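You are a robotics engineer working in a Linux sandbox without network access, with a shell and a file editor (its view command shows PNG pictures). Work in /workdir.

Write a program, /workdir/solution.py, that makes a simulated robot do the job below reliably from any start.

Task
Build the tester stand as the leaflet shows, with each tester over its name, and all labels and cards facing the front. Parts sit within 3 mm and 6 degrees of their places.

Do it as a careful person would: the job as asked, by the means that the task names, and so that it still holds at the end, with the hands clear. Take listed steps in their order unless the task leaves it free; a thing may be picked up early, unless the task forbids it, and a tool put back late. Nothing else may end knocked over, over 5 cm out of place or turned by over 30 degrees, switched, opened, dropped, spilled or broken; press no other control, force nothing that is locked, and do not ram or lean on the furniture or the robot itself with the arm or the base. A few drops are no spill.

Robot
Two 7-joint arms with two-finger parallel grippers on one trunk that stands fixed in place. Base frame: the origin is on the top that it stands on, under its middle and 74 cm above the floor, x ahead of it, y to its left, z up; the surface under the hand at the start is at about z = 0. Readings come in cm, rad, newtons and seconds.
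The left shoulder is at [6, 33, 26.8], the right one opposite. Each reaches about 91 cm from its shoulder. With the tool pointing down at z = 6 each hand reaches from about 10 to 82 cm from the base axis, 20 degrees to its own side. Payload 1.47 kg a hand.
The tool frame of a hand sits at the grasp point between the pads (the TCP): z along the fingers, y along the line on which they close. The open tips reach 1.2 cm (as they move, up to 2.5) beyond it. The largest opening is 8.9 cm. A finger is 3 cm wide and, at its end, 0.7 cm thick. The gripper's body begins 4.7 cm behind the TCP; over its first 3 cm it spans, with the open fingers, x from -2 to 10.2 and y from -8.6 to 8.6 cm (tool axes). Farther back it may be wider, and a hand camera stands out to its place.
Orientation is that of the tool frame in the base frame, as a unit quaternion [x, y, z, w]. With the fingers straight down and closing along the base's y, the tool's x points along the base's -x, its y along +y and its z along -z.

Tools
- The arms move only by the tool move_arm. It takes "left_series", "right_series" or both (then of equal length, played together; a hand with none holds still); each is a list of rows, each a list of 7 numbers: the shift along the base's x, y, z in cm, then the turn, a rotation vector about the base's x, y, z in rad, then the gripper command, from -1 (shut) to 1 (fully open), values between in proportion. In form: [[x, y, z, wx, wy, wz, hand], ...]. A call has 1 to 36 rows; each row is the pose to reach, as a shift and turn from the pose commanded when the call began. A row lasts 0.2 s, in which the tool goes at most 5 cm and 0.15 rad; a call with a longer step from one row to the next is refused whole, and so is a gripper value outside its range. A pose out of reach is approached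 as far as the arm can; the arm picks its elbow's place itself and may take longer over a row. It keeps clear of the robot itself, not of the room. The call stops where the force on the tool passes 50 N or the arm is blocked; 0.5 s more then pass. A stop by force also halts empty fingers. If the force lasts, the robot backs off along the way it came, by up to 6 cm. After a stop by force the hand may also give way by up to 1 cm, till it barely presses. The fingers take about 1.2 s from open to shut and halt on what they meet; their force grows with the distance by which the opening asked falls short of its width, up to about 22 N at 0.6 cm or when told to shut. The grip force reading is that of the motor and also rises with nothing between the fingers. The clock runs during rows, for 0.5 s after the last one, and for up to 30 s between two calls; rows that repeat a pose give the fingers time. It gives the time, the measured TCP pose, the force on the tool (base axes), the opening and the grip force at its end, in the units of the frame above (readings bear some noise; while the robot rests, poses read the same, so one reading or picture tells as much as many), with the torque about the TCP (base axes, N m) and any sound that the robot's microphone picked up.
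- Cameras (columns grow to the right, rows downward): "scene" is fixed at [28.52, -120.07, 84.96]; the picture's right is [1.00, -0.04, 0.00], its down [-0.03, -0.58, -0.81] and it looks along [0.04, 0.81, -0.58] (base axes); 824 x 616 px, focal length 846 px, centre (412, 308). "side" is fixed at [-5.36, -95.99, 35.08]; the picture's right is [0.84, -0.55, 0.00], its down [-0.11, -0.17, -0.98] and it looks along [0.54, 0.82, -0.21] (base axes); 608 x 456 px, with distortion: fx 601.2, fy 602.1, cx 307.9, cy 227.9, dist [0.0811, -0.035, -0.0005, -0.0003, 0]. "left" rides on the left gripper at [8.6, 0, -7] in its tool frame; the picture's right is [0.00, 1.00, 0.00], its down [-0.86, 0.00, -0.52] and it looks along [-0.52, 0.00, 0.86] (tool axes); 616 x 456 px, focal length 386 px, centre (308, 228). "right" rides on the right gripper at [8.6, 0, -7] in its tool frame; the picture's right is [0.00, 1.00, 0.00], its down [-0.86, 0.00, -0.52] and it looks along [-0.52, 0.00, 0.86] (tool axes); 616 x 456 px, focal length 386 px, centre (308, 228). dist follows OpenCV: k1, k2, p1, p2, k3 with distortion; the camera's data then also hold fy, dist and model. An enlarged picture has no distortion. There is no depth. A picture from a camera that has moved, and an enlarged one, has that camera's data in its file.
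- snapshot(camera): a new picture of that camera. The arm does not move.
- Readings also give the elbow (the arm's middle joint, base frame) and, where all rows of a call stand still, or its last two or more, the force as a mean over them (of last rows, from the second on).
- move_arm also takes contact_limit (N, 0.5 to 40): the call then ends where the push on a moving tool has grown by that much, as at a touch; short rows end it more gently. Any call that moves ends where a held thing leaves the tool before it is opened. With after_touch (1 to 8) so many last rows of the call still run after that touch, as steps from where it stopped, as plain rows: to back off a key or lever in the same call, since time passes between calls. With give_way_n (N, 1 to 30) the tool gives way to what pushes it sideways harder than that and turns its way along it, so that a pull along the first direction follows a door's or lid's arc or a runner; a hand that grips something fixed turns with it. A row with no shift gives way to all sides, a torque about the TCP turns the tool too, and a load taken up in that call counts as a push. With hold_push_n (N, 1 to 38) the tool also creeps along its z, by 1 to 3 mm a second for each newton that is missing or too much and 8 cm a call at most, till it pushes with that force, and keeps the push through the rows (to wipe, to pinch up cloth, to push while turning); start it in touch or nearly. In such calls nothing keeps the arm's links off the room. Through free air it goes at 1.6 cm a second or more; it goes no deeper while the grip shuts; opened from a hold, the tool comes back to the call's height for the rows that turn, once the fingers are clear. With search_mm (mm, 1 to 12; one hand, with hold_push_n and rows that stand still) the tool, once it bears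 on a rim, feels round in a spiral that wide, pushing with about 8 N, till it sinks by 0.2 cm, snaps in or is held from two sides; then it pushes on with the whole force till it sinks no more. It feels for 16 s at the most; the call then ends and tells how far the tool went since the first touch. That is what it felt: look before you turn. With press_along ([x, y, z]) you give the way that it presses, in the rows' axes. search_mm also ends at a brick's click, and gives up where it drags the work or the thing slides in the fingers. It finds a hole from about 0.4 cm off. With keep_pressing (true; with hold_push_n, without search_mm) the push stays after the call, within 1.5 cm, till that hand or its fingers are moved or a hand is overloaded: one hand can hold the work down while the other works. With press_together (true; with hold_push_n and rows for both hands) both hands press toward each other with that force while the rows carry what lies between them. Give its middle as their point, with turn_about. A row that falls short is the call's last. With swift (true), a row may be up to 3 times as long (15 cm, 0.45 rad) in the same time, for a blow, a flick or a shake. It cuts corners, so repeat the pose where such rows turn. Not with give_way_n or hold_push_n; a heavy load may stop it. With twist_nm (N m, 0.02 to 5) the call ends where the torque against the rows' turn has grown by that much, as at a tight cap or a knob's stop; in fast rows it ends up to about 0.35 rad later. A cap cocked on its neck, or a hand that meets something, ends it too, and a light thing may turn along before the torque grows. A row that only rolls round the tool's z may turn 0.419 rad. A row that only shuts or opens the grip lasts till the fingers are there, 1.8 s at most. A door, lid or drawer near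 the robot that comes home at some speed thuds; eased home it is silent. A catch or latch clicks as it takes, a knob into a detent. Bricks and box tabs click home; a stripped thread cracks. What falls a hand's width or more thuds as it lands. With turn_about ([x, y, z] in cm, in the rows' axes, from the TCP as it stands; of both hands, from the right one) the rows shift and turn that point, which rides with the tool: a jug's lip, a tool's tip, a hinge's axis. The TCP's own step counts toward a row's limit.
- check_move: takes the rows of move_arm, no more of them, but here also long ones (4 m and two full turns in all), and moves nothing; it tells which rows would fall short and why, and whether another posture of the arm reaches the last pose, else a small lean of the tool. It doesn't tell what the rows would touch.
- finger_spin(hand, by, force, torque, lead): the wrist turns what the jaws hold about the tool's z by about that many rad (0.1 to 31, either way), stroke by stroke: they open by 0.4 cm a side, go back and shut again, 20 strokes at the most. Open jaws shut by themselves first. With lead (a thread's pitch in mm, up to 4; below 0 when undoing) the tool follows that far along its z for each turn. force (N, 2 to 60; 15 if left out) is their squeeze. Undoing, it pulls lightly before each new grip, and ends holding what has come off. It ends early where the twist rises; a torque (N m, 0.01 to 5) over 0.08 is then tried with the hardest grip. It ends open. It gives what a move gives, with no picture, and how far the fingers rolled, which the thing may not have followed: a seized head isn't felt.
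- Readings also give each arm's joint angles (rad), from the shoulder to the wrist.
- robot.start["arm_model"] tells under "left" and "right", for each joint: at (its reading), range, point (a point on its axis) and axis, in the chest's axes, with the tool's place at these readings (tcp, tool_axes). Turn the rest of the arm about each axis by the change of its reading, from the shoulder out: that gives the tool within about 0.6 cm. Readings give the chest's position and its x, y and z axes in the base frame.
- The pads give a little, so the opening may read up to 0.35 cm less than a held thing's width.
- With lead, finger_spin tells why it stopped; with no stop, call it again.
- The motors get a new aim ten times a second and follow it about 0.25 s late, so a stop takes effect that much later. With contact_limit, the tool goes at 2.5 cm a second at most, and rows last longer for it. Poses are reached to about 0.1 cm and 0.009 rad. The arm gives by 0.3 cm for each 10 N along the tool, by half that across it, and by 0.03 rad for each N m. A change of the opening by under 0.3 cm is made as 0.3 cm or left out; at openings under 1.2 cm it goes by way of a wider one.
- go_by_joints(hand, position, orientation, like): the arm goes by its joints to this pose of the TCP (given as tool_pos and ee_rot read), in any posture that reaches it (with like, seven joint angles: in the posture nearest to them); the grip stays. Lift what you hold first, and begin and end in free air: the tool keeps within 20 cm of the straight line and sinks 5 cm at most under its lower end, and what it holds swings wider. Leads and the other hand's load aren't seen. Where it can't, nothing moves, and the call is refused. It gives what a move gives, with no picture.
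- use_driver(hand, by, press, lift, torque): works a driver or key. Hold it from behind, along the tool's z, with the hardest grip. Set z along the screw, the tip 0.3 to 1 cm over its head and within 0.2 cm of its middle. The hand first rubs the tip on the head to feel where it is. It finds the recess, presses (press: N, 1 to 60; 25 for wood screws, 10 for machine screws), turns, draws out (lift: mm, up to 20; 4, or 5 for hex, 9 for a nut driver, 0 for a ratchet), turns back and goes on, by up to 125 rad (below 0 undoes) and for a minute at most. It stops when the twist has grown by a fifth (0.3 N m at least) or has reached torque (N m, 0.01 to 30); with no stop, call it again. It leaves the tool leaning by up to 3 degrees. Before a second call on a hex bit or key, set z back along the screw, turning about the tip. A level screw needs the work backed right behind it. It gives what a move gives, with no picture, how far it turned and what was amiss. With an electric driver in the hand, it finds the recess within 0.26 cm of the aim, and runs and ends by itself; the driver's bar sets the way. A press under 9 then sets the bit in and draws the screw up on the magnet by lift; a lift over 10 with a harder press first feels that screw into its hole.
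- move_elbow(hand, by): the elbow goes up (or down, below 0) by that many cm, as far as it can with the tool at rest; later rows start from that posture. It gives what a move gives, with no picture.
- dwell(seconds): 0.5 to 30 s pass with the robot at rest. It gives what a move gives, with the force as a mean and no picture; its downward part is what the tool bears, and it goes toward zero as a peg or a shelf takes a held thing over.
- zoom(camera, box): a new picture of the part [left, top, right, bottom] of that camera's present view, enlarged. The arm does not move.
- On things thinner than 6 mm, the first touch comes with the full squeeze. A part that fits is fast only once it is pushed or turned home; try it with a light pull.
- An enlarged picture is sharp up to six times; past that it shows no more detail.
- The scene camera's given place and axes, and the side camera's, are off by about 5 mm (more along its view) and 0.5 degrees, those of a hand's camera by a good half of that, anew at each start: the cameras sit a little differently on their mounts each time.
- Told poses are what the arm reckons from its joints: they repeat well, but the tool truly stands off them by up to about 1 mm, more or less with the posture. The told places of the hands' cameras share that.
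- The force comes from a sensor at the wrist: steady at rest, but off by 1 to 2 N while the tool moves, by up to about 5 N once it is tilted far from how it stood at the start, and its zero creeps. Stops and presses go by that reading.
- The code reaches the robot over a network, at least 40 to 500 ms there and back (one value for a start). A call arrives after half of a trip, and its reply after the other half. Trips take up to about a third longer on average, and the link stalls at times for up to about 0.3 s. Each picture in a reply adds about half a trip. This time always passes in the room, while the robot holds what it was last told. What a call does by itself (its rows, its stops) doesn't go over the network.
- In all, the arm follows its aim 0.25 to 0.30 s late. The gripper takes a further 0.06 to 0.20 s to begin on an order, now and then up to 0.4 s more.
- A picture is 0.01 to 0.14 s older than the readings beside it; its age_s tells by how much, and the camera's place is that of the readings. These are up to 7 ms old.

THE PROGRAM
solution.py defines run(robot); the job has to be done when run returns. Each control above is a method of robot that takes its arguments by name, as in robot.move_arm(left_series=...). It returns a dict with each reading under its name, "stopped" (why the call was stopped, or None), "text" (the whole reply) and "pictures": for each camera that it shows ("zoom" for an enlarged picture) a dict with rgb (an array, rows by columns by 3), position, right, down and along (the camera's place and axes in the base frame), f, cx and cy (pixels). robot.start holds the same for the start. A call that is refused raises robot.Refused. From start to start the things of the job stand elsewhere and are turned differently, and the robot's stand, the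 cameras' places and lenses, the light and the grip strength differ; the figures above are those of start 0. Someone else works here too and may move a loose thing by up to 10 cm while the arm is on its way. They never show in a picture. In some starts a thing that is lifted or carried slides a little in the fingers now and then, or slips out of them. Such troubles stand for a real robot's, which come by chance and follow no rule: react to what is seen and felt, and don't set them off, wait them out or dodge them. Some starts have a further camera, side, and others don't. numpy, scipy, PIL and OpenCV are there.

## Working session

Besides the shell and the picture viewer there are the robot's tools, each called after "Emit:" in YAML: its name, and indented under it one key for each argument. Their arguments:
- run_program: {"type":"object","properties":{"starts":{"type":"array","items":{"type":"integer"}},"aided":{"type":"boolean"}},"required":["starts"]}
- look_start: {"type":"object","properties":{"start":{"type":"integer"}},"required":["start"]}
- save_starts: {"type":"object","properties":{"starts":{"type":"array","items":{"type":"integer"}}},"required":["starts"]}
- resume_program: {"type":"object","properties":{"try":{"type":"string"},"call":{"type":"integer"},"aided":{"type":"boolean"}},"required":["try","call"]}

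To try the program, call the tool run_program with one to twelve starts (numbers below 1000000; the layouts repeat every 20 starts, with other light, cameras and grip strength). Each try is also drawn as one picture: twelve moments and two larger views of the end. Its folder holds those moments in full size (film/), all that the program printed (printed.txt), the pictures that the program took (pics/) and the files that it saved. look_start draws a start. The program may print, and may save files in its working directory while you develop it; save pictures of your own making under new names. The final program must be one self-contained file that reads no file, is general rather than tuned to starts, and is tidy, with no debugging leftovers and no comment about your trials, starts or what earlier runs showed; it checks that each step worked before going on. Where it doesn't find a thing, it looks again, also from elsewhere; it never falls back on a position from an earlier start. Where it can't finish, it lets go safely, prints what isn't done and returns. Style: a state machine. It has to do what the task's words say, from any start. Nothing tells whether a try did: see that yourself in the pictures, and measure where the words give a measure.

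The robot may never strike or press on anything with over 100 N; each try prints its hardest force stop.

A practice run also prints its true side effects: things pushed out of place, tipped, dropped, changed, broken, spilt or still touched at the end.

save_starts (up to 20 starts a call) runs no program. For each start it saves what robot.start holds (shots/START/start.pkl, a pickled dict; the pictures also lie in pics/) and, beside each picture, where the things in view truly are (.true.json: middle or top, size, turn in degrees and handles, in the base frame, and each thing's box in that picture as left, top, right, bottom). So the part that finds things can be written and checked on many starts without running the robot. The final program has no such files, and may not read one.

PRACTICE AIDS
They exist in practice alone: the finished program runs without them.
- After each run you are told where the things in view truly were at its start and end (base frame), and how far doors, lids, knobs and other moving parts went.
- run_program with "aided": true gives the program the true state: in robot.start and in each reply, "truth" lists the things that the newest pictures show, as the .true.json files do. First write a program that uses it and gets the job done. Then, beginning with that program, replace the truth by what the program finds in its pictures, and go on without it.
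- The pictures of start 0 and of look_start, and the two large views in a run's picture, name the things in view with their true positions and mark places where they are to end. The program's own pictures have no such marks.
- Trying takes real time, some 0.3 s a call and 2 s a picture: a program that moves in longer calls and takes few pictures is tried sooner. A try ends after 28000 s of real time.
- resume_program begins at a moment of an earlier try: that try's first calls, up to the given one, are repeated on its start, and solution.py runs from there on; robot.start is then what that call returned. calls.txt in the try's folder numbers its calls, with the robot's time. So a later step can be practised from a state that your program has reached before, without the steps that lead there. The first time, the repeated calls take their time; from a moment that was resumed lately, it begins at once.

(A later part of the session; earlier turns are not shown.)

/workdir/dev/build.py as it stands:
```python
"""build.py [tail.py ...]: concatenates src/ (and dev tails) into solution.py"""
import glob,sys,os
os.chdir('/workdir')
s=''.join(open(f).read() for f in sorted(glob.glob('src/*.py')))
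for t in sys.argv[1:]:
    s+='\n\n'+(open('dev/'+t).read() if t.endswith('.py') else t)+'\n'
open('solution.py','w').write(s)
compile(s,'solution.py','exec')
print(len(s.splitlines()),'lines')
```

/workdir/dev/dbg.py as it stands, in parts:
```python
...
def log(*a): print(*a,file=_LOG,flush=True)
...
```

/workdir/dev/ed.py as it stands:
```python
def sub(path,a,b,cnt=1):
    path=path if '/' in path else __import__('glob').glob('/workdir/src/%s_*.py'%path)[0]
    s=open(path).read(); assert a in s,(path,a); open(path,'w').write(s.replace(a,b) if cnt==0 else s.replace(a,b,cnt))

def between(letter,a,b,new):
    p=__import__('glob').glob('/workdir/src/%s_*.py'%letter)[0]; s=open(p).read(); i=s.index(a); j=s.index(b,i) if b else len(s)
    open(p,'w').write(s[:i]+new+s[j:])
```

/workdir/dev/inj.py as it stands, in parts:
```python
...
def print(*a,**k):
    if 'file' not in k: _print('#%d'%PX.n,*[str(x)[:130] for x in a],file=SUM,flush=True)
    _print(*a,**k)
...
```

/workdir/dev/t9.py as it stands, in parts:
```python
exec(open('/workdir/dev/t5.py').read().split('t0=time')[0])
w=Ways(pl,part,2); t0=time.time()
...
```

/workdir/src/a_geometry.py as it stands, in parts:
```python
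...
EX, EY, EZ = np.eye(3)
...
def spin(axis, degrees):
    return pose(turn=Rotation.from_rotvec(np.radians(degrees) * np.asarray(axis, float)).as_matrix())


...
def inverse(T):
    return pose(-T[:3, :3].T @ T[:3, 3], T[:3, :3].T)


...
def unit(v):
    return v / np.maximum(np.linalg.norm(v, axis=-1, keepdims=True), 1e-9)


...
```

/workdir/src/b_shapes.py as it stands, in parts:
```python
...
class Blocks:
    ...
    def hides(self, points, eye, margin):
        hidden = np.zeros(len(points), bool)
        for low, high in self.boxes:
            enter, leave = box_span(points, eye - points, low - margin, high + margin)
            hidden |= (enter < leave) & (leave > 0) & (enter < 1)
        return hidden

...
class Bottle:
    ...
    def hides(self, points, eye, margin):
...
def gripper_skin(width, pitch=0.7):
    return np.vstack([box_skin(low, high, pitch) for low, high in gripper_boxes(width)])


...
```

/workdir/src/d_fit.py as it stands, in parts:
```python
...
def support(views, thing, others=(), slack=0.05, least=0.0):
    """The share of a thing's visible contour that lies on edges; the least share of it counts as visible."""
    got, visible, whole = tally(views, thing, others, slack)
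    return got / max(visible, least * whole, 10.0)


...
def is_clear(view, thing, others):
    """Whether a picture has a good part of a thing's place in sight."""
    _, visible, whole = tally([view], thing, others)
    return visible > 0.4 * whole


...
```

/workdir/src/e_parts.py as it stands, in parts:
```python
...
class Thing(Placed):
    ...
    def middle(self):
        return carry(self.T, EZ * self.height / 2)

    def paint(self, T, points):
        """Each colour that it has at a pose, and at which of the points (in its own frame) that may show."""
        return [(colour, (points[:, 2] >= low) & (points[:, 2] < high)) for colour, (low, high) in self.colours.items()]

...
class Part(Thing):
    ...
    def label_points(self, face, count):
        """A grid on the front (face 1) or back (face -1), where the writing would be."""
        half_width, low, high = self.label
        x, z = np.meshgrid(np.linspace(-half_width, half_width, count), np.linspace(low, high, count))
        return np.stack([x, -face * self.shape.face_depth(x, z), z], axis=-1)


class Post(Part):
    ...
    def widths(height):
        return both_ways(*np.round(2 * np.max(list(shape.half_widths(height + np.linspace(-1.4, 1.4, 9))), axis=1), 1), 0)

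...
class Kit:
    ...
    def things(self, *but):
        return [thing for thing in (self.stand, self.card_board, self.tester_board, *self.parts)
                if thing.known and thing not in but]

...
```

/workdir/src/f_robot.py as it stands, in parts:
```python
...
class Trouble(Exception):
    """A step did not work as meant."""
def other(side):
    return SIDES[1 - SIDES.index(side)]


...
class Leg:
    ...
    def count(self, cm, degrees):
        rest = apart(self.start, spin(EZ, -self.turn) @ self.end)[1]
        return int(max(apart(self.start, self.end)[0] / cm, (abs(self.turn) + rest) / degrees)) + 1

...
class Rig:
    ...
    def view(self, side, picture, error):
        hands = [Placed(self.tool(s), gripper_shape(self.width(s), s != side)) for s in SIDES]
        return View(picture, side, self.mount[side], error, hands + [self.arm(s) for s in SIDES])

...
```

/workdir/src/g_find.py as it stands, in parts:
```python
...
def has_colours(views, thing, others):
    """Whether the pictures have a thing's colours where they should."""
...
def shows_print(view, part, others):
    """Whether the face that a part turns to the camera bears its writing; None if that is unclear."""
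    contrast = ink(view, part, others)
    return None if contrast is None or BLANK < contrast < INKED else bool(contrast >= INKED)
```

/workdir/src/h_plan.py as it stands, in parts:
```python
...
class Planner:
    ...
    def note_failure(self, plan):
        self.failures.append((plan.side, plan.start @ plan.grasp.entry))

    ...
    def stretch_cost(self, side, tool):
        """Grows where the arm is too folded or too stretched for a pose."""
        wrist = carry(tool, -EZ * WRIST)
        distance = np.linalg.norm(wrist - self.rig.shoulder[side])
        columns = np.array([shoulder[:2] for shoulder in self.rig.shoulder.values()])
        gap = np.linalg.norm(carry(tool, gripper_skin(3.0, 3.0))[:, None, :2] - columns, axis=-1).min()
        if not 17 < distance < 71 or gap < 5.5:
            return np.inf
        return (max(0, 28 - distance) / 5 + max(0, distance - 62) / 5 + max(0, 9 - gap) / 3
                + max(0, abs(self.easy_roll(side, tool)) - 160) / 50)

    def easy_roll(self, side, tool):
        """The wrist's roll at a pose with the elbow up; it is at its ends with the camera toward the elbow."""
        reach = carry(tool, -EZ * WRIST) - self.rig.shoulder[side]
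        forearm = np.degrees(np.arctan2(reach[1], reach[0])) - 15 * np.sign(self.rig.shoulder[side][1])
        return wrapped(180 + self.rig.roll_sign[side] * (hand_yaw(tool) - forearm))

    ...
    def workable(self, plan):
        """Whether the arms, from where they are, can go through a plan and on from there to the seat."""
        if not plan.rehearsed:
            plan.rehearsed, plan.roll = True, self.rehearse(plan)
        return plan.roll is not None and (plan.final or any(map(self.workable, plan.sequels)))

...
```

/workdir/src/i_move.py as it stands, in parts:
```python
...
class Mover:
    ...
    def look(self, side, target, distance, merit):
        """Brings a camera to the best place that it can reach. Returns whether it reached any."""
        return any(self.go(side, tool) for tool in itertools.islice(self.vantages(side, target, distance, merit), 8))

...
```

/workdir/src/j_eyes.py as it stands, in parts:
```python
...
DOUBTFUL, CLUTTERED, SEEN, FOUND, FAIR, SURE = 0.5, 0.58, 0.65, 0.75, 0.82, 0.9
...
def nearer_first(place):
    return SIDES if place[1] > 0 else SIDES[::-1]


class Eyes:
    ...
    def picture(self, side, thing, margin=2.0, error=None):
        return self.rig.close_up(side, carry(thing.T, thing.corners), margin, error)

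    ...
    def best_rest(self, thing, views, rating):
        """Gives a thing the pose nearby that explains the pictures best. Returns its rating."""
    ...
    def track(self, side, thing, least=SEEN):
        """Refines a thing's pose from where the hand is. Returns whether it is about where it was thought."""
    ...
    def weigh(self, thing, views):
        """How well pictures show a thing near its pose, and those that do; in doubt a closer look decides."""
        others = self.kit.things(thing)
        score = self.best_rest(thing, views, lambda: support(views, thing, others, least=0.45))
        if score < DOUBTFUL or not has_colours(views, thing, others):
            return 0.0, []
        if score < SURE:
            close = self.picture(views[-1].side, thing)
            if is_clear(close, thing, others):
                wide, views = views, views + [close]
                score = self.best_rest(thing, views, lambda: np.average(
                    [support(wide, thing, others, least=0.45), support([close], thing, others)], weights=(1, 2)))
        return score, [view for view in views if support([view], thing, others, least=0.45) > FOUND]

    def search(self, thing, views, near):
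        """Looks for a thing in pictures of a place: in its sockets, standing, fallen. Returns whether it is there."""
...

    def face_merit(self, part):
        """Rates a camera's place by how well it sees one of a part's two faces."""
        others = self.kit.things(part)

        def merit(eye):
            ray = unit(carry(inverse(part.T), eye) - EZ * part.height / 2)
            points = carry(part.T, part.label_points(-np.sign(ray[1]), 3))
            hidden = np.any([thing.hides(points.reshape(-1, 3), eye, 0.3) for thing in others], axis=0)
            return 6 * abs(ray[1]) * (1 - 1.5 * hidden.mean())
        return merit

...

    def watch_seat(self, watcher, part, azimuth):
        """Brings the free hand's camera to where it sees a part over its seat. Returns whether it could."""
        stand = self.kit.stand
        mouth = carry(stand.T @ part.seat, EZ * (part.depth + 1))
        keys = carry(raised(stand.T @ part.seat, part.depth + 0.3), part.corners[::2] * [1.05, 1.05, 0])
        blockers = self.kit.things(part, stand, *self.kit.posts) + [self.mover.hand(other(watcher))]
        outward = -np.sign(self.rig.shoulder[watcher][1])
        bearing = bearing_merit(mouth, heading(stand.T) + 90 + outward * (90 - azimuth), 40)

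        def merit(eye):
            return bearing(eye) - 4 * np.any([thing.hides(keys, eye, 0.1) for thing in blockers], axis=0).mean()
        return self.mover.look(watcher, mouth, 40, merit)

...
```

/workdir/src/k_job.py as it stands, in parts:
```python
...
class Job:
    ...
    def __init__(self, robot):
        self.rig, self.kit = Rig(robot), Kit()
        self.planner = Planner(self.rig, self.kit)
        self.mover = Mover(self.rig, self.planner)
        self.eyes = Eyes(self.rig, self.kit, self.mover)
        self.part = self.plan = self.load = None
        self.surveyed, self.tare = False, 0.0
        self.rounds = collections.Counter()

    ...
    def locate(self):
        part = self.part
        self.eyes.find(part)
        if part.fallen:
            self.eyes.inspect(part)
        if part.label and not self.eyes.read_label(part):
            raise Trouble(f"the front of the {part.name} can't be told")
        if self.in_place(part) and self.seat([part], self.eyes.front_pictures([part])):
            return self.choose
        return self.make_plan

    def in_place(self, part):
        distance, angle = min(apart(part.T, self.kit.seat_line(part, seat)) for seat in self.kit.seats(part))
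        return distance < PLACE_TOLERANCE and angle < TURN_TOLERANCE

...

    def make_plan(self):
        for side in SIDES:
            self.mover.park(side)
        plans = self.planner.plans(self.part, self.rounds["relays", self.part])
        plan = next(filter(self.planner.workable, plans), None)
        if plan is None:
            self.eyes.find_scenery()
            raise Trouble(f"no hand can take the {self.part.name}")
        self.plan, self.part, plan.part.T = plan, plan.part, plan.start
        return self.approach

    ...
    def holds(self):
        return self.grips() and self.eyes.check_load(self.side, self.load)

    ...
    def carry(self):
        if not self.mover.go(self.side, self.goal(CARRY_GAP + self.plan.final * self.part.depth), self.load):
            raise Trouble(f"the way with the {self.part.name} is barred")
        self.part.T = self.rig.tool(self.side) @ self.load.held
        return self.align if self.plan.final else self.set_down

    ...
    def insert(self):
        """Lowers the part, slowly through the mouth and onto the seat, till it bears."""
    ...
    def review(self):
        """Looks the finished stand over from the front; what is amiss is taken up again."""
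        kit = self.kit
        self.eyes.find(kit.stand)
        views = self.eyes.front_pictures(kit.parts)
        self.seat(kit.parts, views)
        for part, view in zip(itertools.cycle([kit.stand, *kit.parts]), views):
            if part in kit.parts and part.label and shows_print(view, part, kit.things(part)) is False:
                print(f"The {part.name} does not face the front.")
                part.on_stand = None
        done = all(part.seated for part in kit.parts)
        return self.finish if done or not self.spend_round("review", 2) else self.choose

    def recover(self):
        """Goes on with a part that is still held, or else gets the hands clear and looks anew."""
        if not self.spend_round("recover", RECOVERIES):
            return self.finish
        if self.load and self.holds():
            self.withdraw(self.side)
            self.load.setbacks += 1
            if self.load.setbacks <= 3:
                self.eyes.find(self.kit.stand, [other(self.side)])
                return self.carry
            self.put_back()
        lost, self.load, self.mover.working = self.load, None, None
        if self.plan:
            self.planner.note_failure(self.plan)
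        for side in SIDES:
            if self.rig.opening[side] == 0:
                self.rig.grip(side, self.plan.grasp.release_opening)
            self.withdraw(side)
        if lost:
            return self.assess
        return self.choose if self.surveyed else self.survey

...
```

```bash
cd /workdir && cat > /tmp/e.py <<'E'
import sys; sys.path.insert(0,'/workdir/dev')
from ed import *
between('h','        columns = np.array([shoulder[:2]','    def easy_roll','''        columns = np.array([shoulder[:2] for shoulder in self.rig.shoulder.values()])
        gap = np.linalg.norm(carry(tool, gripper_skin(3.0, 3.0))[:, None, :2] - columns, axis=-1).min()
        if not 17 < distance < 71 or gap < 5.5:
            return np.inf
        across = np.linalg.norm(wrist - self.rig.shoulder[other(side)])
        return (max(0, 28 - distance) / 5 + max(0, distance - 62) / 5 + max(0, 9 - gap) / 3 + max(0, 19 - across) / 4
                + max(0, abs(self.easy_roll(side, tool)) - 160) / 50)

''')
sub('k','''        if self.plan:
            self.planner.note_failure(self.plan)
''','')
sub('k','''            return self.finish
        if self.load and self.holds():''','''            return self.finish
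        if self.plan:
            self.planner.note_failure(self.plan)
        if self.load and self.holds():''')
sub('e','''    def paint(self, T, points):
        """Each colour''','''    def edge_on(self, eye):
        """Whether it is a card that shows little but its edge from a place; so seen, it looks like a slot."""
        thin = np.ptp(self.corners[:, 1]) < 0.5
        return thin and abs(unit(eye - self.middle()) @ self.T[:3, 1]) < 0.25

    def paint(self, T, points):
        """Each colour''')
sub('j','''        others = self.kit.things(thing)
        score = self.best_rest(thing, views, lambda: support(views, thing, others, least=0.45))
        if score < DOUBTFUL or not has_colours(views, thing, others):
            return 0.0, []
        if score < SURE:
            close = self.picture(views[-1].side, thing)
            if is_clear(close, thing, others):
''','''        others, side = self.kit.things(thing), views[-1].side
        views = [view for view in views if not thing.edge_on(view.eye)]
        if not views and self.face(side, thing):
            views = [self.picture(side, thing)]
        score = self.best_rest(thing, views, lambda: support(views, thing, others, least=0.45))
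        if score < DOUBTFUL or not has_colours(views, thing, others):
            return 0.0, []
        if score < SURE:
            close = self.picture(side, thing)
            if is_clear(close, thing, others) and not thing.edge_on(close.eye):
''')
between('j','    def face_merit(self, part):','    def watch_seat(self','''    def face(self, side, part):
        """Brings a camera to where it sees one of a part's two faces well. Returns whether it could."""
        others = self.kit.things(part)

        def merit(eye):
            ray = unit(carry(inverse(part.T), eye) - EZ * part.height / 2)
            points = carry(part.T, part.label_points(-np.sign(ray[1]), 3))
            hidden = np.any([thing.hides(points.reshape(-1, 3), eye, 0.3) for thing in others], axis=0)
            return 6 * abs(ray[1]) * (1 - 1.5 * hidden.mean())
        return self.mover.look(side, part.middle(), 38, merit)

    def read_label(self, part):
        """Turns a part's frame so that its front is the printed face. Returns whether it could tell."""
        seen = False
        for side in nearer_first(part.middle()):
            if self.face(side, part) and self.track(side, part):
                seen, printed = True, shows_print(part.views[-1], part, self.kit.things(part))
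                if printed is not None:
                    from_front = carry(inverse(part.T), part.views[-1].eye)[1] < 0
                    part.T = part.T @ spin(EZ, 0 if printed == from_front else 180)
                    return True
        if not seen:
            part.known = False
            raise Trouble(f"the {part.name} is not seen from its face")
        return False

''')
sub('k','''        if part.label and not self.eyes.read_label(part):
            raise Trouble(f"the front of the {part.name} can't be told")
        if self.in_place(part) and''','''        self.front_known = not part.label or self.eyes.read_label(part)
        if self.front_known and self.in_place(part) and''')
sub('k','''        self.surveyed, self.tare = False, 0.0
''','''        self.surveyed, self.front_known, self.tare = False, False, 0.0
''')
sub('k','''        plan = next(filter(self.planner.workable, plans), None)
''','''        plan = next((plan for plan in plans if (self.front_known or not plan.final) and self.planner.workable(plan)), None)
''')
sub('k','''    def make_plan(self):
''','''    def make_plan(self):
        """Chooses the next move; a part whose front can't be told where it is is first set down elsewhere."""
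''')
E
python3 /tmp/e.py; python3 dev/build.py dbg.py; grep -n "def find(self" -A8 src/j_eyes.py
```

```text
2624 lines
169:    def find(self, thing, sides=None):
170-        """Finds a thing where it was, or else wherever it is."""
171-        near = thing.middle() if thing.known else self.kit.likely_place(thing)
172-        side = thing.known and self.overlook(sides or nearer_first(near), near)
173-        if not (side and self.track(side, thing)):
174-            self.hunt(thing, near, sides)
175-
176-    def find_scenery(self):
177-        """Finds what stands behind the work, so that the hands may go nearer to it."""
```

```bash
cd /workdir && tail -qn1 runs/035_*/log.txt; cat runs/03[2-5]_*/log.txt | grep " ink " | awk '{print $3,$4,$NF}' | python3 -c "
import sys,collections
d=collections.defaultdict(list)
for l in sys.stdin:
    a=l.split(); d[a[0]].append(a[-1])
for k,v in d.items(): print(k,sorted(float(x) for x in v if x!='None'),v.count('None'))
" | cut -c1-700; du -sh runs; df -h . | tail -1
```

```text
END cpu 149 rss 385 MB
END cpu 206 rss 412 MB
END cpu 134 rss 358 MB
END cpu 151 rss 377 MB
header [0.158, 0.169, 0.169, 0.175, 0.175, 0.177, 0.177, 0.178, 0.18, 0.183, 0.195, 0.201] 2
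night [0.004, 0.004, 0.006, 0.204, 0.213, 0.218, 0.219, 0.222, 0.223, 0.225, 0.226, 0.227, 0.228, 0.232, 0.233, 0.234, 0.234, 0.238, 0.239, 0.239, 0.247, 0.247, 0.248, 0.249, 0.249, 0.254, 0.263, 0.266, 0.269, 0.273, 0.274] 0
foot [0.05, 0.054, 0.056, 0.059, 0.066, 0.072, 0.073, 0.08, 0.081, 0.083, 0.086, 0.096, 0.096, 0.096, 0.098, 0.098, 0.101, 0.102] 0
hand [0.003, 0.003, 0.003, 0.003, 0.055, 0.057, 0.061, 0.062, 0.066, 0.068, 0.069, 0.071, 0.074, 0.078, 0.079, 0.088, 0.091, 0.095, 0.098, 0.099, 0.102, 0.103, 0.105] 0
price [0.11, 0.111, 0.114, 0.127, 0.138, 0.152, 0.152, 0.156, 0.166] 0
5.3G	runs
/dev/vda        252G  6.9G   75G   9% /
```

Emit:
run_program:
  starts: [127,128,129,131,132,133]

```text
start 127: the program ran to its end; ended at 1281 s after 768 calls; force stops 0; side effects: none; picture: runs/036_start127/film.png
truly, at the start (base frame, cm): tester stand middle [26.1, 2.7, 1.2], turned -79.0 degrees; plinth middle [17.6, -17.7, 2.2], turned -178.0 degrees; night lotion tester middle [27.8, -29.3, 5.9], turned -2.0 degrees; hand lotion tester middle [19.4, -26.6, 5.4], turned -98.0 degrees; foot talc tester middle [30.3, -18.7, 4.8], turned -98.0 degrees; grooved post middle [26.0, 33.0, 5.8], turned -90.0 degrees; grooved post middle [26.0, 20.0, 5.8], turned -90.0 degrees; header card middle [32.7, 26.5, 9.3], turned -90.0 degrees; price ticket middle [20.7, 26.5, 2.7], turned -90.0 degrees; baby t-shirt middle [49.1, 3.0, 3.8], its own corners (two of the hem, then the upper outer ends) [[44.3, -0.6, 0.6], [47.6, 0.8, 0.6], [57.3, -2.1, 1.1], [45.5, 12.2, 0.5]], the middle of its top edge [57.2, 7.5, 1.1], 24% lying open; tester stand leaflet middle [54.2, -37.7, 13.3], turned -79.0 degrees; linen basket middle [48.5, 4.0, 3.5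], turned -90.0 degrees; tester board middle [24.9, -22.5, 0.3], turned -98.0 degrees; card board middle [26.5, 26.5, 1.9], turned -90.0 degrees
truly, at the end (base frame, cm): tester stand middle [26.1, 2.7, 1.2], turned -79.0 degrees; plinth middle [25.9, 2.6, 3.2], turned -79.0 degrees; night lotion tester middle [25.9, 2.6, 8.6], turned -78.0 degrees; hand lotion tester middle [24.6, 9.8, 5.7], turned -78.0 degrees; foot talc tester middle [27.2, -4.5, 5.1], turned -79.0 degrees; grooved post middle [28.6, 12.4, 5.4], turned -79.0 degrees; grooved post middle [31.9, -5.6, 5.4], turned -79.0 degrees; header card middle [30.3, 3.3, 10.9], turned -80.0 degrees; price ticket middle [21.9, 1.9, 3.1], turned -79.0 degrees; pump head middle [26.0, -72.0, 18.9], turned -90.0 degrees; screw collar middle [26.0, -70.0, 13.5], turned -90.0 degrees; lotion pump middle [26.0, -70.0, 12.0], turned -90.0 degrees; tester stand leaflet middle [54.2, -37.7, 13.3], turned -79.0 degrees; bulk lotion bottle middle [26.0, -70.0, 6.9], turned -90.0 degrees; card board middle [26.5, 26.5, 1.9], turned -90.0 degrees
The tester stand is built.

start 128: the program ran to its end; ended at 1195 s after 817 calls; force stops 0; side effects: none; picture: runs/036_start128/film.png
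truly, at the start (base frame, cm): tester stand middle [33.4, 8.2, 1.2], turned -88.0 degrees; plinth middle [26.6, -14.3, 2.2], turned -113.0 degrees; night lotion tester middle [32.4, -26.4, 5.9], turned -43.0 degrees; hand lotion tester middle [26.2, -24.8, 5.4], turned 78.0 degrees; foot talc tester middle [32.4, -14.8, 4.8], turned -91.0 degrees; grooved post middle [30.1, 37.7, 5.8], turned -88.0 degrees; grooved post middle [30.4, 24.8, 5.8], turned -88.0 degrees; header card middle [37.0, 31.4, 9.3], turned -88.0 degrees; price ticket middle [25.0, 31.1, 2.7], turned -88.0 degrees; tester stand leaflet middle [56.8, -33.2, 13.3], turned -84.0 degrees; tester board middle [27.6, -19.2, 0.3], turned -91.0 degrees; baby t-shirt middle [54.1, 7.9, 3.8], its own corners (two of the hem, then the upper outer ends) [[49.3, 4.4, 0.6], [52.6, 5.8, 0.6], [62.3, 2.9, 1.1], [50.5, 17.2, 0.5]], the middle of its top edge [62.2, 12.4, 1.1], 24% lying open; linen basket middle [53.5, 9.0, 3.5], turned -90.0 degrees; card board middle [30.8, 31.3, 1.9], turned -88.0 degrees
truly, at the end (base frame, cm): tester stand middle [33.4, 8.2, 1.2], turned -88.0 degrees; plinth middle [33.2, 8.2, 3.2], turned -89.0 degrees; night lotion tester middle [33.3, 8.2, 8.6], turned -90.0 degrees; hand lotion tester middle [33.0, 15.4, 5.7], turned -88.0 degrees; foot talc tester middle [33.4, 0.9, 5.1], turned -90.0 degrees; grooved post middle [37.3, 17.5, 5.4], turned 92.0 degrees; grooved post middle [37.8, -0.8, 5.4], turned -88.0 degrees; header card middle [37.6, 8.3, 10.9], turned -88.0 degrees; price ticket middle [28.9, 8.1, 3.1], turned -88.0 degrees; pump head middle [31.0, -67.0, 18.9], turned -90.0 degrees; screw collar middle [31.0, -65.0, 13.5], turned -90.0 degrees; lotion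 pump middle [31.0, -65.0, 12.0], turned -90.0 degrees; bulk lotion bottle middle [31.0, -65.0, 6.9], turned -90.0 degrees; tester stand leaflet middle [56.8, -33.2, 13.3], turned -84.0 degrees; card board middle [30.8, 31.3, 1.9], turned -88.0 degrees
The tester stand is built.

start 129: the program ran to its end; ended at 1247 s after 894 calls; force stops 0; side effects: none; picture: runs/036_start129/film.png
truly, at the start (base frame, cm): tester stand middle [25.0, 0.3, 1.2], turned -97.0 degrees; plinth middle [22.7, -17.6, 2.2], turned -49.0 degrees; night lotion tester middle [28.6, -28.8, 5.9], turned -91.0 degrees; hand lotion tester middle [19.0, -28.6, 5.4], turned -91.0 degrees; foot talc tester middle [28.8, -19.5, 4.8], turned -91.0 degrees; grooved post middle [26.2, 31.7, 5.8], turned -92.0 degrees; grooved post middle [25.7, 18.7, 5.8], turned -92.0 degrees; header card middle [32.6, 24.9, 9.3], turned -92.0 degrees; price ticket middle [20.7, 25.4, 2.7], turned -92.0 degrees; tester stand leaflet middle [52.3, -37.2, 13.3], turned -77.0 degrees; baby t-shirt middle [49.1, 3.0, 3.8], its own corners (two of the hem, then the upper outer ends) [[44.3, -0.6, 0.6], [47.6, 0.8, 0.6], [57.3, -2.1, 1.1], [45.5, 12.2, 0.5]], the middle of its top edge [57.2, 7.5, 1.1], 24% lying open; linen basket middle [48.5, 4.0, 3.5], turned -90.0 degrees; card board middle [26.5, 25.1, 1.9], turned -92.0 degrees; tester board middle [23.9, -23.9, 0.3], turned -91.0 degrees
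truly, at the end (base frame, cm): tester stand middle [25.0, 0.3, 1.2], turned -97.0 degrees; plinth middle [24.8, 0.3, 3.2], turned -97.0 degrees; night lotion tester middle [24.9, 0.3, 8.6], turned -97.0 degrees; hand lotion tester middle [25.6, 7.4, 5.7], turned -94.0 degrees; foot talc tester middle [24.1, -6.9, 5.1], turned -97.0 degrees; grooved post middle [30.3, 8.9, 5.4], turned -97.0 degrees; grooved post middle [28.2, -9.3, 5.4], turned -97.0 degrees; header card middle [29.2, -0.3, 10.9], turned -97.0 degrees; price ticket middle [20.7, 0.8, 3.1], turned -97.0 degrees; pump head middle [26.0, -72.0, 18.9], turned -90.0 degrees; screw collar middle [26.0, -70.0, 13.5], turned -90.0 degrees; lotion pump middle [26.0, -70.0, 12.0], turned -90.0 degrees; tester stand leaflet middle [52.3, -37.2, 13.3], turned -77.0 degrees; bulk lotion bottle middle [26.0, -70.0, 6.9], turned -90.0 degrees
Trouble: lifting the price ticket ended early: stopped in row 6 (right hand): the held thing left the tool; the commanded pose is now the measured one.
Trouble: the stand is not to be seen.
The tester stand is built.

start 131: the program ran to its end; ended at 1741 s after 1121 calls; force stops 0; side effects: none; picture: runs/036_start131/film.png
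truly, at the start (base frame, cm): tester stand middle [23.4, -3.6, 1.2], turned -76.0 degrees; plinth middle [23.8, -23.0, 2.2], turned -56.0 degrees; night lotion tester middle [31.0, -31.6, 5.9], turned 45.0 degrees; hand lotion tester middle [23.1, -35.2, 5.4], turned -75.0 degrees; foot talc tester middle [30.0, -23.7, 4.8], turned -75.0 degrees; grooved post middle [26.0, 28.0, 5.8], turned -90.0 degrees; grooved post middle [26.0, 15.0, 5.8], turned -90.0 degrees; header card middle [32.7, 21.5, 9.3], turned -90.0 degrees; price ticket middle [20.7, 21.5, 2.7], turned -90.0 degrees; tester stand leaflet middle [52.5, -40.5, 13.3], turned -86.0 degrees; tester board middle [26.5, -29.3, 0.3], turned -75.0 degrees; baby t-shirt middle [49.1, -2.0, 3.8], its own corners (two of the hem, then the upper outer ends) [[44.3, -5.6, 0.6], [47.6, -4.2, 0.6], [57.3, -7.1, 1.1], [45.5, 7.2, 0.5]], the middle of its top edge [57.2, 2.5, 1.1], 24% lying open; card board middle [26.5, 21.5, 1.9], turned -90.0 degrees; linen basket middle [48.5, -1.0, 3.5], turned -90.0 degrees
truly, at the end (base frame, cm): tester stand middle [23.4, -3.6, 1.2], turned -76.0 degrees; plinth middle [23.1, -3.7, 3.2], turned -76.0 degrees; night lotion tester middle [23.2, -3.7, 8.6], turned -75.0 degrees; hand lotion tester middle [21.5, 3.3, 5.7], turned -75.0 degrees; foot talc tester middle [24.9, -10.7, 5.1], turned -76.0 degrees; grooved post middle [25.3, 6.2, 5.4], turned -76.0 degrees; grooved post middle [29.6, -11.6, 5.4], turned -77.0 degrees; header card middle [27.5, -2.6, 10.9], turned -76.0 degrees; price ticket middle [13.5, 16.7, 1.9], turned -88.0 degrees; pump head middle [26.0, -77.0, 18.9], turned -90.0 degrees; tester stand leaflet middle [52.5, -40.5, 13.3], turned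 -86.0 degrees; screw collar middle [26.0, -75.0, 13.5], turned -90.0 degrees; lotion pump middle [26.0, -75.0, 12.0], turned -90.0 degrees; bulk lotion bottle middle [26.0, -75.0, 6.9], turned -90.0 degrees; tester board middle [26.5, -29.3, 0.3], turned -75.0 degrees
Trouble: the left hand was stopped on its way: stopped in row 17 (left hand): the held thing left the tool; the commanded pose is now the measured one.
Trouble: the price ticket is not in the hand.
Trouble: the price ticket is not in the hand.
Trouble: the price ticket is not in the hand.
Trouble: the price ticket is not seen from its face.
Trouble: no hand can take the price ticket.
Trouble: the price ticket is not seen from its face.
The price ticket is not where it was.
Trouble: no hand can take the price ticket.
Trouble: no hand can take the price ticket.
Trouble: no hand can take the price ticket.
Trouble: no hand can take the price ticket.
Trouble: no hand can take the price ticket.
Trouble: no hand can take the price ticket.
Trouble: no hand can take the price ticket.
Trouble: the price ticket is not seen from its face.
The price ticket is not where it was.
Trouble: no hand can take the price ticket.
Trouble: the price ticket is not seen from its face.
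Not done: price ticket.

start 132: the program ran to its end; ended at 1046 s after 724 calls; force stops 0; side effects: none; picture: runs/036_start132/film.png
truly, at the start (base frame, cm): tester stand middle [31.7, -2.9, 1.2], turned -89.0 degrees; plinth middle [29.1, -22.8, 2.2], turned 5.0 degrees; night lotion tester middle [33.9, -30.0, 5.9], turned -22.0 degrees; hand lotion tester middle [25.6, -31.0, 5.4], turned -97.0 degrees; foot talc tester middle [36.2, -22.9, 4.8], turned -97.0 degrees; grooved post middle [31.0, 28.0, 5.8], turned -90.0 degrees; grooved post middle [31.0, 15.0, 5.8], turned -90.0 degrees; header card middle [37.7, 21.5, 9.3], turned -90.0 degrees; price ticket middle [25.7, 21.5, 2.7], turned -90.0 degrees; tester board middle [30.9, -26.8, 0.3], turned -97.0 degrees; card board middle [31.5, 21.5, 1.9], turned -90.0 degrees; tester stand leaflet middle [56.0, -41.1, 13.3], turned -80.0 degrees; baby t-shirt middle [54.1, -2.0, 3.8], its own corners (two of the hem, then the upper outer ends) [[49.3, -5.6, 0.6], [52.6, -4.2, 0.6], [62.3, -7.1, 1.1], [50.5, 7.2, 0.5]], the middle of its top edge [62.2, 2.5, 1.1], 24% lying open; linen basket middle [53.5, -1.0, 3.5], turned -90.0 degrees
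truly, at the end (base frame, cm): tester stand middle [31.7, -2.9, 1.2], turned -89.0 degrees; plinth middle [31.5, -2.9, 3.2], turned -89.0 degrees; night lotion tester middle [31.5, -2.8, 8.6], turned -87.0 degrees; hand lotion tester middle [31.3, 4.2, 5.7], turned -89.0 degrees; foot talc tester middle [31.7, -10.1, 5.1], turned -90.0 degrees; grooved post middle [35.7, 6.4, 5.4], turned -88.0 degrees; grooved post middle [36.1, -11.9, 5.4], turned -88.0 degrees; header card middle [35.9, -2.8, 10.9], turned -89.0 degrees; price ticket middle [27.3, -3.0, 3.1], turned -88.0 degrees; pump head middle [31.0, -77.0, 18.9], turned -90.0 degrees; screw collar middle [31.0, -75.0, 13.5], turned -90.0 degrees; lotion pump middle [31.0, -75.0, 12.0], turned -90.0 degrees; tester stand leaflet middle [56.0, -41.1, 13.3], turned -80.0 degrees; bulk lotion bottle middle [31.0, -75.0, 6.9], turned -90.0 degrees; tester board middle [30.9, -26.8, 0.3], turned -97.0 degrees
The tester stand is built.

start 133: the program ran to its end; ended at 2286 s after 1356 calls; force stops 0; side effects: none; picture: runs/036_start133/film.png
truly, at the start (base frame, cm): tester stand middle [26.5, 2.4, 1.2], turned -92.0 degrees; plinth middle [17.4, -15.1, 2.1], turned 154.0 degrees; night lotion tester middle [30.2, -28.2, 5.9], turned -96.0 degrees; hand lotion tester middle [23.7, -29.0, 5.4], turned -101.0 degrees; foot talc tester middle [32.1, -20.1, 4.8], turned -142.0 degrees; grooved post middle [26.1, 33.3, 5.8], turned -91.0 degrees; grooved post middle [25.8, 20.3, 5.8], turned -91.0 degrees; header card middle [32.6, 26.7, 9.3], turned -91.0 degrees; price ticket middle [20.6, 27.0, 2.7], turned -91.0 degrees; baby t-shirt middle [49.1, 3.0, 3.8], its own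 corners (two of the hem, then the upper outer ends) [[44.3, -0.6, 0.6], [47.6, 0.8, 0.6], [57.3, -2.1, 1.1], [45.5, 12.2, 0.5]], the middle of its top edge [57.2, 7.5, 1.1], 24% lying open; tester stand leaflet middle [49.7, -39.8, 13.3], turned -91.0 degrees; linen basket middle [48.5, 4.0, 3.5], turned -90.0 degrees; tester board middle [25.9, -22.9, 0.3], turned -96.0 degrees; card board middle [26.4, 26.8, 1.9], turned -91.0 degrees
truly, at the end (base frame, cm): tester stand middle [26.5, 2.4, 1.2], turned -92.0 degrees; plinth middle [26.3, 2.4, 3.2], turned -92.0 degrees; night lotion tester middle [26.4, 2.4, 8.6], turned -93.0 degrees; hand lotion tester middle [26.6, 9.6, 5.7], turned -92.0 degrees; foot talc tester middle [26.0, -4.8, 5.1], turned -92.0 degrees; grooved post middle [31.0, 11.5, 5.4], turned 89.0 degrees; grooved post middle [30.4, -6.8, 5.4], turned -92.0 degrees; header card middle [30.7, 2.2, 10.9], turned -92.0 degrees; price ticket middle [22.1, 2.5, 3.1], turned -92.0 degrees; pump head middle [26.0, -72.0, 18.9], turned -90.0 degrees; screw collar middle [26.0, -70.0, 13.5], turned -90.0 degrees; lotion pump middle [26.0, -70.0, 12.0], turned -90.0 degrees; tester stand leaflet middle [49.7, -39.8, 13.3], turned -91.0 degrees; bulk lotion bottle middle [26.0, -70.0, 6.9], turned -90.0 degrees; card board middle [26.4, 26.8, 1.9], turned -91.0 degrees
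Trouble: the price ticket does not go in.
The tester stand is built.
```

```bash
cd /workdir; n=$(grep -n -m1 "TAKE price" runs/036_start131/log.txt | cut -d: -f1); sed -n "$n,+62p" runs/036_start131/log.txt | grep -v "short \|STRAYED" | cut -c1-210
```

```text
#664 t=939 rt=579 TAKE price ticket
      #666 move_arm left [20.66, 18.59, 5.79] F [0.5, -0.5, -0.1] w 2.04  
    #667 track price ticket left -> True [20.72 21.51  0.76] y-90.5 t0.1  sup [0.97]
  width 0.20 held-nominal [-0.01 -0.02 -0.05  0.17 -0.11  0.32]
#668 t=947 rt=582 LIFT price ticket
      #669 move_arm left [20.74, 18.54, 10.46] F [0.7, -0.4, -0.2] w 0.2  
    #670 check_load price ticket left -> True [20.77 21.58  5.58] y-90.6 t0.7  sup [1.0]
  weight 0.1
#670 t=950 rt=584 CARRY price ticket
      #672 move_arm left [13.55, 10.49, 10.53] F [0.4, -0.3, -0.1] w 0.0 stopped in row 17 (left hand): the held thing left the tool; the commanded  
  TROUBLE the left hand was stopped on its way: stopped in row 17 (left hand): the held thing left the tool; the commanded pose is now the measured one
#672 t=954 rt=586 RECOVER price ticket
    #673 check_load price ticket left -> True [13.53 15.43  5.79] y-88.2 t25.2  sup [0.7]
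      #674 move_arm left [13.52, 10.53, 21.98] F [0.4, -0.1, -0.5] w 0.0  
    #677 track stand right -> True [23.27 -3.65  0.01] y-76.8 t0.2  sup [0.88]
#677 t=965 rt=591 CARRY price ticket
#681 t=976 rt=596 ALIGN price ticket
    #693 measure_load price ticket left -> False [19.04 -4.68  5.7 ] y-77.1 t0.4  sup [0.25, 0.41, 0.25, 0.4, 0.64, 0.64]
    #693 measure_load stand left -> False [23.37 -3.64  0.07] y-76.7 t0.1  sup [0.8, 0.95, 0.78, 0.97, 0.81, 0.82]
  TROUBLE the price ticket is not in the hand
#693 t=986 rt=608 RECOVER price ticket
    #694 check_load price ticket left -> True [19.06 -4.58  5.73] y-77.0 t0.7  sup [0.68]
      #695 move_arm left [19.48, -7.13, 22.01] F [-0.7, -0.3, -0.6] w 0.0  
    #698 track stand right -> True [23.31 -3.67  0.01] y-76.8 t0.2  sup [0.9]
#698 t=999 rt=615 CARRY price ticket
#703 t=1008 rt=619 ALIGN price ticket
    #715 measure_load price ticket left -> False [19.   -4.6   5.68] y-77.0 t0.1  sup [0.26, 0.31, 0.27, 0.35, 0.58, 0.54]
    #715 measure_load stand left -> False [23.36 -3.68  0.07] y-76.7 t0.1  sup [0.78, 0.93, 0.78, 0.96, 0.82, 0.82]
  TROUBLE the price ticket is not in the hand
#715 t=1018 rt=631 RECOVER price ticket
    #716 check_load price ticket left -> True [19.09 -4.73  5.6 ] y-77.2 t1.4  sup [0.69]
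      #717 move_arm left [19.51, -7.25, 22.06] F [-0.5, -0.6, -1.1] w 0.0  
    #720 track stand right -> True [23.32 -3.66  0.01] y-76.8 t0.2  sup [0.91]
#720 t=1032 rt=637 CARRY price ticket
#725 t=1041 rt=641 ALIGN price ticket
    #737 measure_load price ticket left -> False [18.99 -4.7   5.58] y-76.8 t0.3  sup [0.2, 0.18, 0.22, 0.21, 0.22, 0.21]
    #737 measure_load stand left -> False [23.36 -3.65  0.05] y-76.7 t0.1  sup [0.77, 0.94, 0.76, 0.94, 0.85, 0.85]
  TROUBLE the price ticket is not in the hand
#737 t=1051 rt=653 RECOVER price ticket
    #738 check_load price ticket left -> True [18.81 -4.08  5.06] y-76.9 t1.4  sup [0.72]
      #739 move_arm left [19.55, -7.28, 22.02] F [-0.5, -0.5, -0.7] w 0.0  
      #745 move_arm left [20.51, 18.34, 6.69] F [-0.3, -0.7, 0.0] w 0.0  
      #747 move_arm left [20.49, 18.29, 15.44] F [-0.7, -0.7, -1.0] w 1.2  
      #748 move_arm left [20.51, 18.32, 22.02] F [0.0, -0.6, -0.6] w 1.2  
#748 t=1090 rt=670 CHOOSE price ticket
#748 t=1090 rt=670 LOCATE price ticket
    #753 track price ticket left -> True [20.39 21.54  0.7 ] y-90.3 t0.3  sup [0.96]
    #757 track price ticket left -> False [20.39 21.54  0.7 ] y-90.3 t0.3  sup [0.08]
    #767 track price ticket right -> False [20.39 21.54  0.7 ] y-90.3 t0.3  sup [0.09]
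  TROUBLE the price ticket is not seen from its face
#767 t=1119 rt=687 RECOVER price ticket
#767 t=1119 rt=687 CHOOSE price ticket
#767 t=1119 rt=687 LOCATE price ticket
    #782 search plinth -> True [23.14 -3.7   1.65] y103.3 t0.1  sup 0.34 cpu 1
    #791 search price ticket -> True [18.88 -5.6   2.65] y-77.4 t6.9  sup 0.26 cpu 1
    #799 track price ticket right -> True [19.64 -5.41  2.4 ] y-76.8 t0.0  sup [0.76]
    #799 ink price ticket 0.005
```

```bash
cd /workdir && n=$(grep -n -m1 "TAKE price" runs/036_start129/log.txt | cut -d: -f1); sed -n "$n,+36p" runs/036_start129/log.txt | grep -v "short " | cut -c1-210; echo; n=$(grep -n -m1 "TAKE price" runs/036_start133/log.txt | cut -d: -f1); sed -n "$n,\$p" runs/036_start133/log.txt | grep -E "miss|left [0-9-]|move_arm|TROUBLE|held-n" | cut -c1-130 | head -60
```

```text
#624 t=894 rt=541 TAKE price ticket
      #626 move_arm right [20.55, 22.05, 5.8] F [-0.8, 0.0, -0.4] w 2.0  
    #627 track price ticket right -> True [20.67 25.35  0.76] y-92.1 t0.1  sup [1.0]
  width 0.20 held-nominal [ 0.03  0.   -0.03 -0.08  0.04  0.25]
#628 t=902 rt=544 LIFT price ticket
      #629 move_arm right [20.54, 22.05, 8.25] F [-0.9, -0.2, -0.4] w 0.0 stopped in row 6 (right hand): the held thing left the tool; the commanded  
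  TROUBLE lifting the price ticket ended early: stopped in row 6 (right hand): the held thing left the tool; the commanded pose is now the measured one
#629 t=903 rt=544 RECOVER price ticket
    #630 check_load price ticket right -> True [20.67 25.3   3.16] y-91.8 t0.3  sup [1.0]
      #631 move_arm right [20.51, 22.03, 21.99] F [-0.7, 0.1, -0.4] w 0.0  

      #681 move_arm right [20.59, 24.01, 5.78] F [-0.3, 0.2, 0.0] w 2.0  
  width 0.18 held-nominal [ 0.03 -0.06 -0.01  0.61 -0.08 -0.19]
      #684 move_arm right [20.53, 24.04, 10.51] F [-0.2, 0.1, -0.1] w 0.18  
  miss 0.038 held-nominal [ 0.21 -0.3  -0.28  1.76  0.33 -0.  ]
      #754 move_arm right [22.19, -0.4, 7.37] F [-0.5, 0.0, 0.5] w 0.18 stopped in row 7 (right hand): the force on the tool chang
      #755 move_arm right [22.07, -0.51, 7.65] F [-0.6, -0.1, -0.1] w 0.18  
  left 1.66
  miss 0.039 held-nominal [ 0.26 -0.3  -0.29  1.83  1.14 -0.41]
      #787 move_arm right [22.16, -0.39, 7.44] F [-0.5, -0.4, 0.6] w 0.18 stopped in row 7 (right hand): the force on the tool cha
      #788 move_arm right [22.03, -0.56, 7.78] F [-0.3, -0.4, -0.2] w 0.18  
  left 1.75
  miss 0.039 held-nominal [ 0.21 -0.38 -0.27  2.39  1.24  0.35]
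      #820 move_arm right [22.14, -0.37, 7.45] F [-0.5, -0.3, 0.4] w 0.18 stopped in row 7 (right hand): the force on the tool cha
      #821 move_arm right [22.12, -0.48, 7.76] F [-0.6, -0.1, -0.2] w 0.18  
  left 1.68
  miss 0.022 held-nominal [ 0.19 -0.26 -0.37  0.7  -0.09  0.17]
      #853 move_arm right [22.23, -0.48, 7.36] F [-0.3, -0.1, 0.5] w 0.18 stopped in row 5 (right hand): the force on the tool cha
      #854 move_arm right [22.22, -0.52, 7.69] F [-0.6, -0.3, -0.3] w 0.18  
  left 1.77
  miss 0.031 held-nominal [ 0.21 -0.38 -0.27  2.47  1.02  0.89]
      #886 move_arm right [22.2, -0.36, 7.45] F [-0.5, -0.4, 0.8] w 0.18 stopped in row 6 (right hand): the force on the tool chan
      #887 move_arm right [22.08, -0.46, 7.67] F [-0.4, -0.3, -0.2] w 0.18  
  left 1.62
  miss 0.045 held-nominal [ 0.08 -0.18 -0.12  2.45  0.68  0.74]
      #919 move_arm right [21.87, -0.32, 7.28] F [-0.8, -0.1, 0.7] w 0.18 stopped in row 9 (right hand): the force on the tool cha
      #920 move_arm right [21.98, -0.57, 7.9] F [-0.3, -0.1, 0.1] w 0.18  
  left 1.68
  miss 0.045 held-nominal [ 0.17 -0.35 -0.29  2.21  0.67  0.17]
      #952 move_arm right [22.09, -0.35, 7.4] F [-0.6, 0.0, 1.2] w 0.18 stopped in row 6 (right hand): the force on the tool chang
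      #953 move_arm right [22.09, -0.46, 7.63] F [-0.5, 0.1, 0.1] w 0.18  
  left 1.58
  miss 0.029 held-nominal [ 0.21 -0.21 -0.34  0.46  0.15 -0.11]
      #985 move_arm right [22.11, -0.43, 7.35] F [-0.4, 0.2, 0.3] w 0.18 stopped in row 5 (right hand): the force on the tool chan
      #986 move_arm right [22.13, -0.48, 7.67] F [-0.7, -0.1, 0.1] w 0.18  
  left 1.74
  miss 0.042 held-nominal [ 0.19 -0.33 -0.28  1.83  0.46  0.69]
      #1018 move_arm right [22.15, -0.44, 7.36] F [-0.3, -0.2, 0.8] w 0.18 stopped in row 6 (right hand): the force on the tool ch
      #1019 move_arm right [22.15, -0.57, 7.64] F [-0.5, 0.3, -0.1] w 0.18  
  left 1.63
  miss 0.048 held-nominal [ 0.22 -0.31 -0.3   1.81  0.61 -0.06]
      #1065 move_arm right [22.16, -0.39, 7.37] F [-0.1, -0.1, 0.7] w 0.18 stopped in row 6 (right hand): the force on the tool ch
      #1066 move_arm right [22.09, -0.52, 7.65] F [-0.2, -0.1, 0.1] w 0.18  
  left 1.66
  miss 0.039 held-nominal [ 0.29 -0.38 -0.3   2.85  1.2  -0.04]
      #1099 move_arm right [22.09, -0.46, 7.43] F [-0.5, 0.3, 0.4] w 0.18 stopped in row 5 (right hand): the force on the tool cha
      #1100 move_arm right [22.05, -0.57, 7.64] F [-0.5, 0.1, 0.0] w 0.18  
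  left 1.62
  miss 0.034 held-nominal [ 0.11 -0.17 -0.1   2.28  0.96  0.34]
      #1135 move_arm right [21.84, -0.33, 7.21] F [-0.5, 0.5, 0.1] w 0.18 stopped in row 11 (right hand): the force on the tool ch
      #1136 move_arm right [21.92, -0.41, 8.06] F [-0.1, 0.3, 0.3] w 0.18  
  left 1.83
  miss 0.047 held-nominal [ 0.18 -0.29 -0.31  1.    0.26  0.05]
      #1171 move_arm right [22.19, -0.49, 7.34] F [0.0, 0.1, 0.9] w 0.18 stopped in row 6 (right hand): the force on the tool chan
      #1172 move_arm right [22.19, -0.5, 7.6] F [-0.3, 0.0, -0.2] w 0.18  
  left 1.62
  miss 0.014 held-nominal [ 0.23 -0.39 -0.29  2.7   1.41  0.47]
      #1204 move_arm right [22.21, -0.37, 7.45] F [-0.2, -0.3, 1.7] w 0.18 stopped in row 7 (right hand): the force on the tool ch
      #1205 move_arm right [22.06, -0.5, 7.64] F [-0.1, 0.1, 0.1] w 0.18  
  left 1.59
  miss 0.024 held-nominal [ 0.17 -0.21 -0.35  0.62  0.18 -0.21]
```

```bash
cd /workdir && cat > dev/st.py <<'E'
import glob,re,sys,collections
carries=collections.Counter(); drops=collections.defaultdict(list); slides=collections.defaultdict(list); widths=collections.defaultdict(list)
for f in sorted(glob.glob('runs/*/log.txt')):
    if int(f[5:8])<int(sys.argv[1]) or glob.glob(f[:-7]+'sum.txt'): continue
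    part=None; first=False
    for l in open(f):
        m=re.match(r'#\d+ t=\S+ rt=\S+ (\w+) (.*)',l)
        if m:
            part=m[2].replace('right ','').replace('left ','').strip(); st=m[1]
            if st=='LIFT': carries[part]+=1; first=True
        if l.startswith('  width'): widths[part].append(float(l.split()[1]))
        if 'TROUBLE' in l and 'left the tool' in l: drops[part].append(f[5:-8].replace('_start','/')+st[0]+re.search(r'row (\d+)',l)[1])
        if l.startswith('  miss') and first:
            first=False; v=[float(x) for x in l.split('[')[1].replace(']','').split()]
            if abs(v[2])>.2 or abs(v[0])>.3: slides[part].append('%.1f'%((v[2]**2+v[0]**2)**.5))
for p in carries: print(p,carries[p],'drops',drops[p],'slides',*slides[p]); 
for p in ('price ticket','header card'): print(p,sorted(widths[p]))
E
python3 dev/st.py 11 | cut -c1-400; n=$(grep -n -m1 "TAKE price" runs/036_start129/log.txt | cut -d: -f1); sed -n "$((n+13)),+26p" runs/036_start129/log.txt | grep -v "short " | cut -c1-180;  grep -m6 "measure_load" <(sed -n '/TAKE price/,$p' runs/036_start133/log.txt) | cut -c1-170
```

```text
post 80 drops ['014/2C6', '018/6C6', '024/6C10'] slides 0.3 0.3 0.3 0.3 0.3 0.2 0.3 0.2
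header card 57 drops ['025/33C4'] slides 0.5 2.4 0.2
plinth 33 drops ['017/6C6', '023/33C12'] slides 0.6
night lotion 34 drops [] slides 0.5
foot talc 30 drops [] slides
hand lotion 52 drops ['023/33C13', '029/17C14'] slides
price ticket 37 drops ['025/6L7', '036/129L6', '036/131C17'] slides 0.4 0.4 0.2 0.4 0.3 0.3
price ticket [0.18, 0.18, 0.19, 0.19, 0.19, 0.19, 0.19, 0.19, 0.19, 0.19, 0.19, 0.2, 0.2, 0.2, 0.2, 0.2, 0.2, 0.2, 0.2, 0.2, 0.2, 0.2, 0.2, 0.2, 0.2, 0.2, 0.2, 0.2, 0.21, 0.21, 0.21, 0.21, 0.21, 0.21, 0.21, 0.21, 0.21]
header card [0.26, 0.27, 0.27, 0.27, 0.27, 0.27, 0.27, 0.27, 0.27, 0.27, 0.27, 0.27, 0.27, 0.27, 0.27, 0.27, 0.27, 0.27, 0.27, 0.27, 0.27, 0.28, 0.28, 0.28, 0.28, 0.28, 0.28, 0.28, 0.28, 0.28, 0.28, 0.29, 0.29, 0.29, 0.29, 0.29, 0.29, 0.29, 0.29, 0.29, 0.29, 0.29, 0.3, 0.3, 0.3, 0.32, 0.32, 0.32, 0.32, 0.32, 0.32, 0.32, 0.32, 0.32, 0.33, 0.33, 0.33]
    #669 STRAYED price ticket  [0.87, 0.13, 0.11]
    #673 search price ticket -> True [20.65 25.26  0.73] y-91.8 t0.1  sup 0.98 cpu 0
    #673 search stand -> False [24.99  0.24 -0.01] y-96.4 t0.1  sup 0.42 cpu 5
    #700 measure_load price ticket right -> True [22.06  2.48  5.46] y-91.5 t0.1  sup [0.8, 0.89, 0.79, 0.93, 1.0, 0.99]
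    #700 measure_load stand right -> True [26.46  2.45  0.03] y-91.8 t0.1  sup [0.8, 0.94, 0.87, 0.92, 0.86, 0.91]
    #716 measure_load price ticket right -> True [21.98  2.65  2.95] y-90.0 t2.8  sup [0.59, 0.75, 0.82, 0.94, 0.82, 0.79]
    #716 measure_load stand right -> True [26.46  2.45  0.03] y-91.8 t0.2  sup [0.89, 0.91, 0.8, 0.97, 0.94, 0.94]
    #734 measure_load price ticket right -> True [21.95  2.64  3.21] y-93.4 t2.0  sup [0.73, 0.87, 0.63, 0.79, 0.93, 0.93]
    #734 measure_load stand right -> True [26.47  2.45  0.04] y-91.9 t0.1  sup [0.76, 0.94, 0.91, 0.85, 0.8, 0.83]
```

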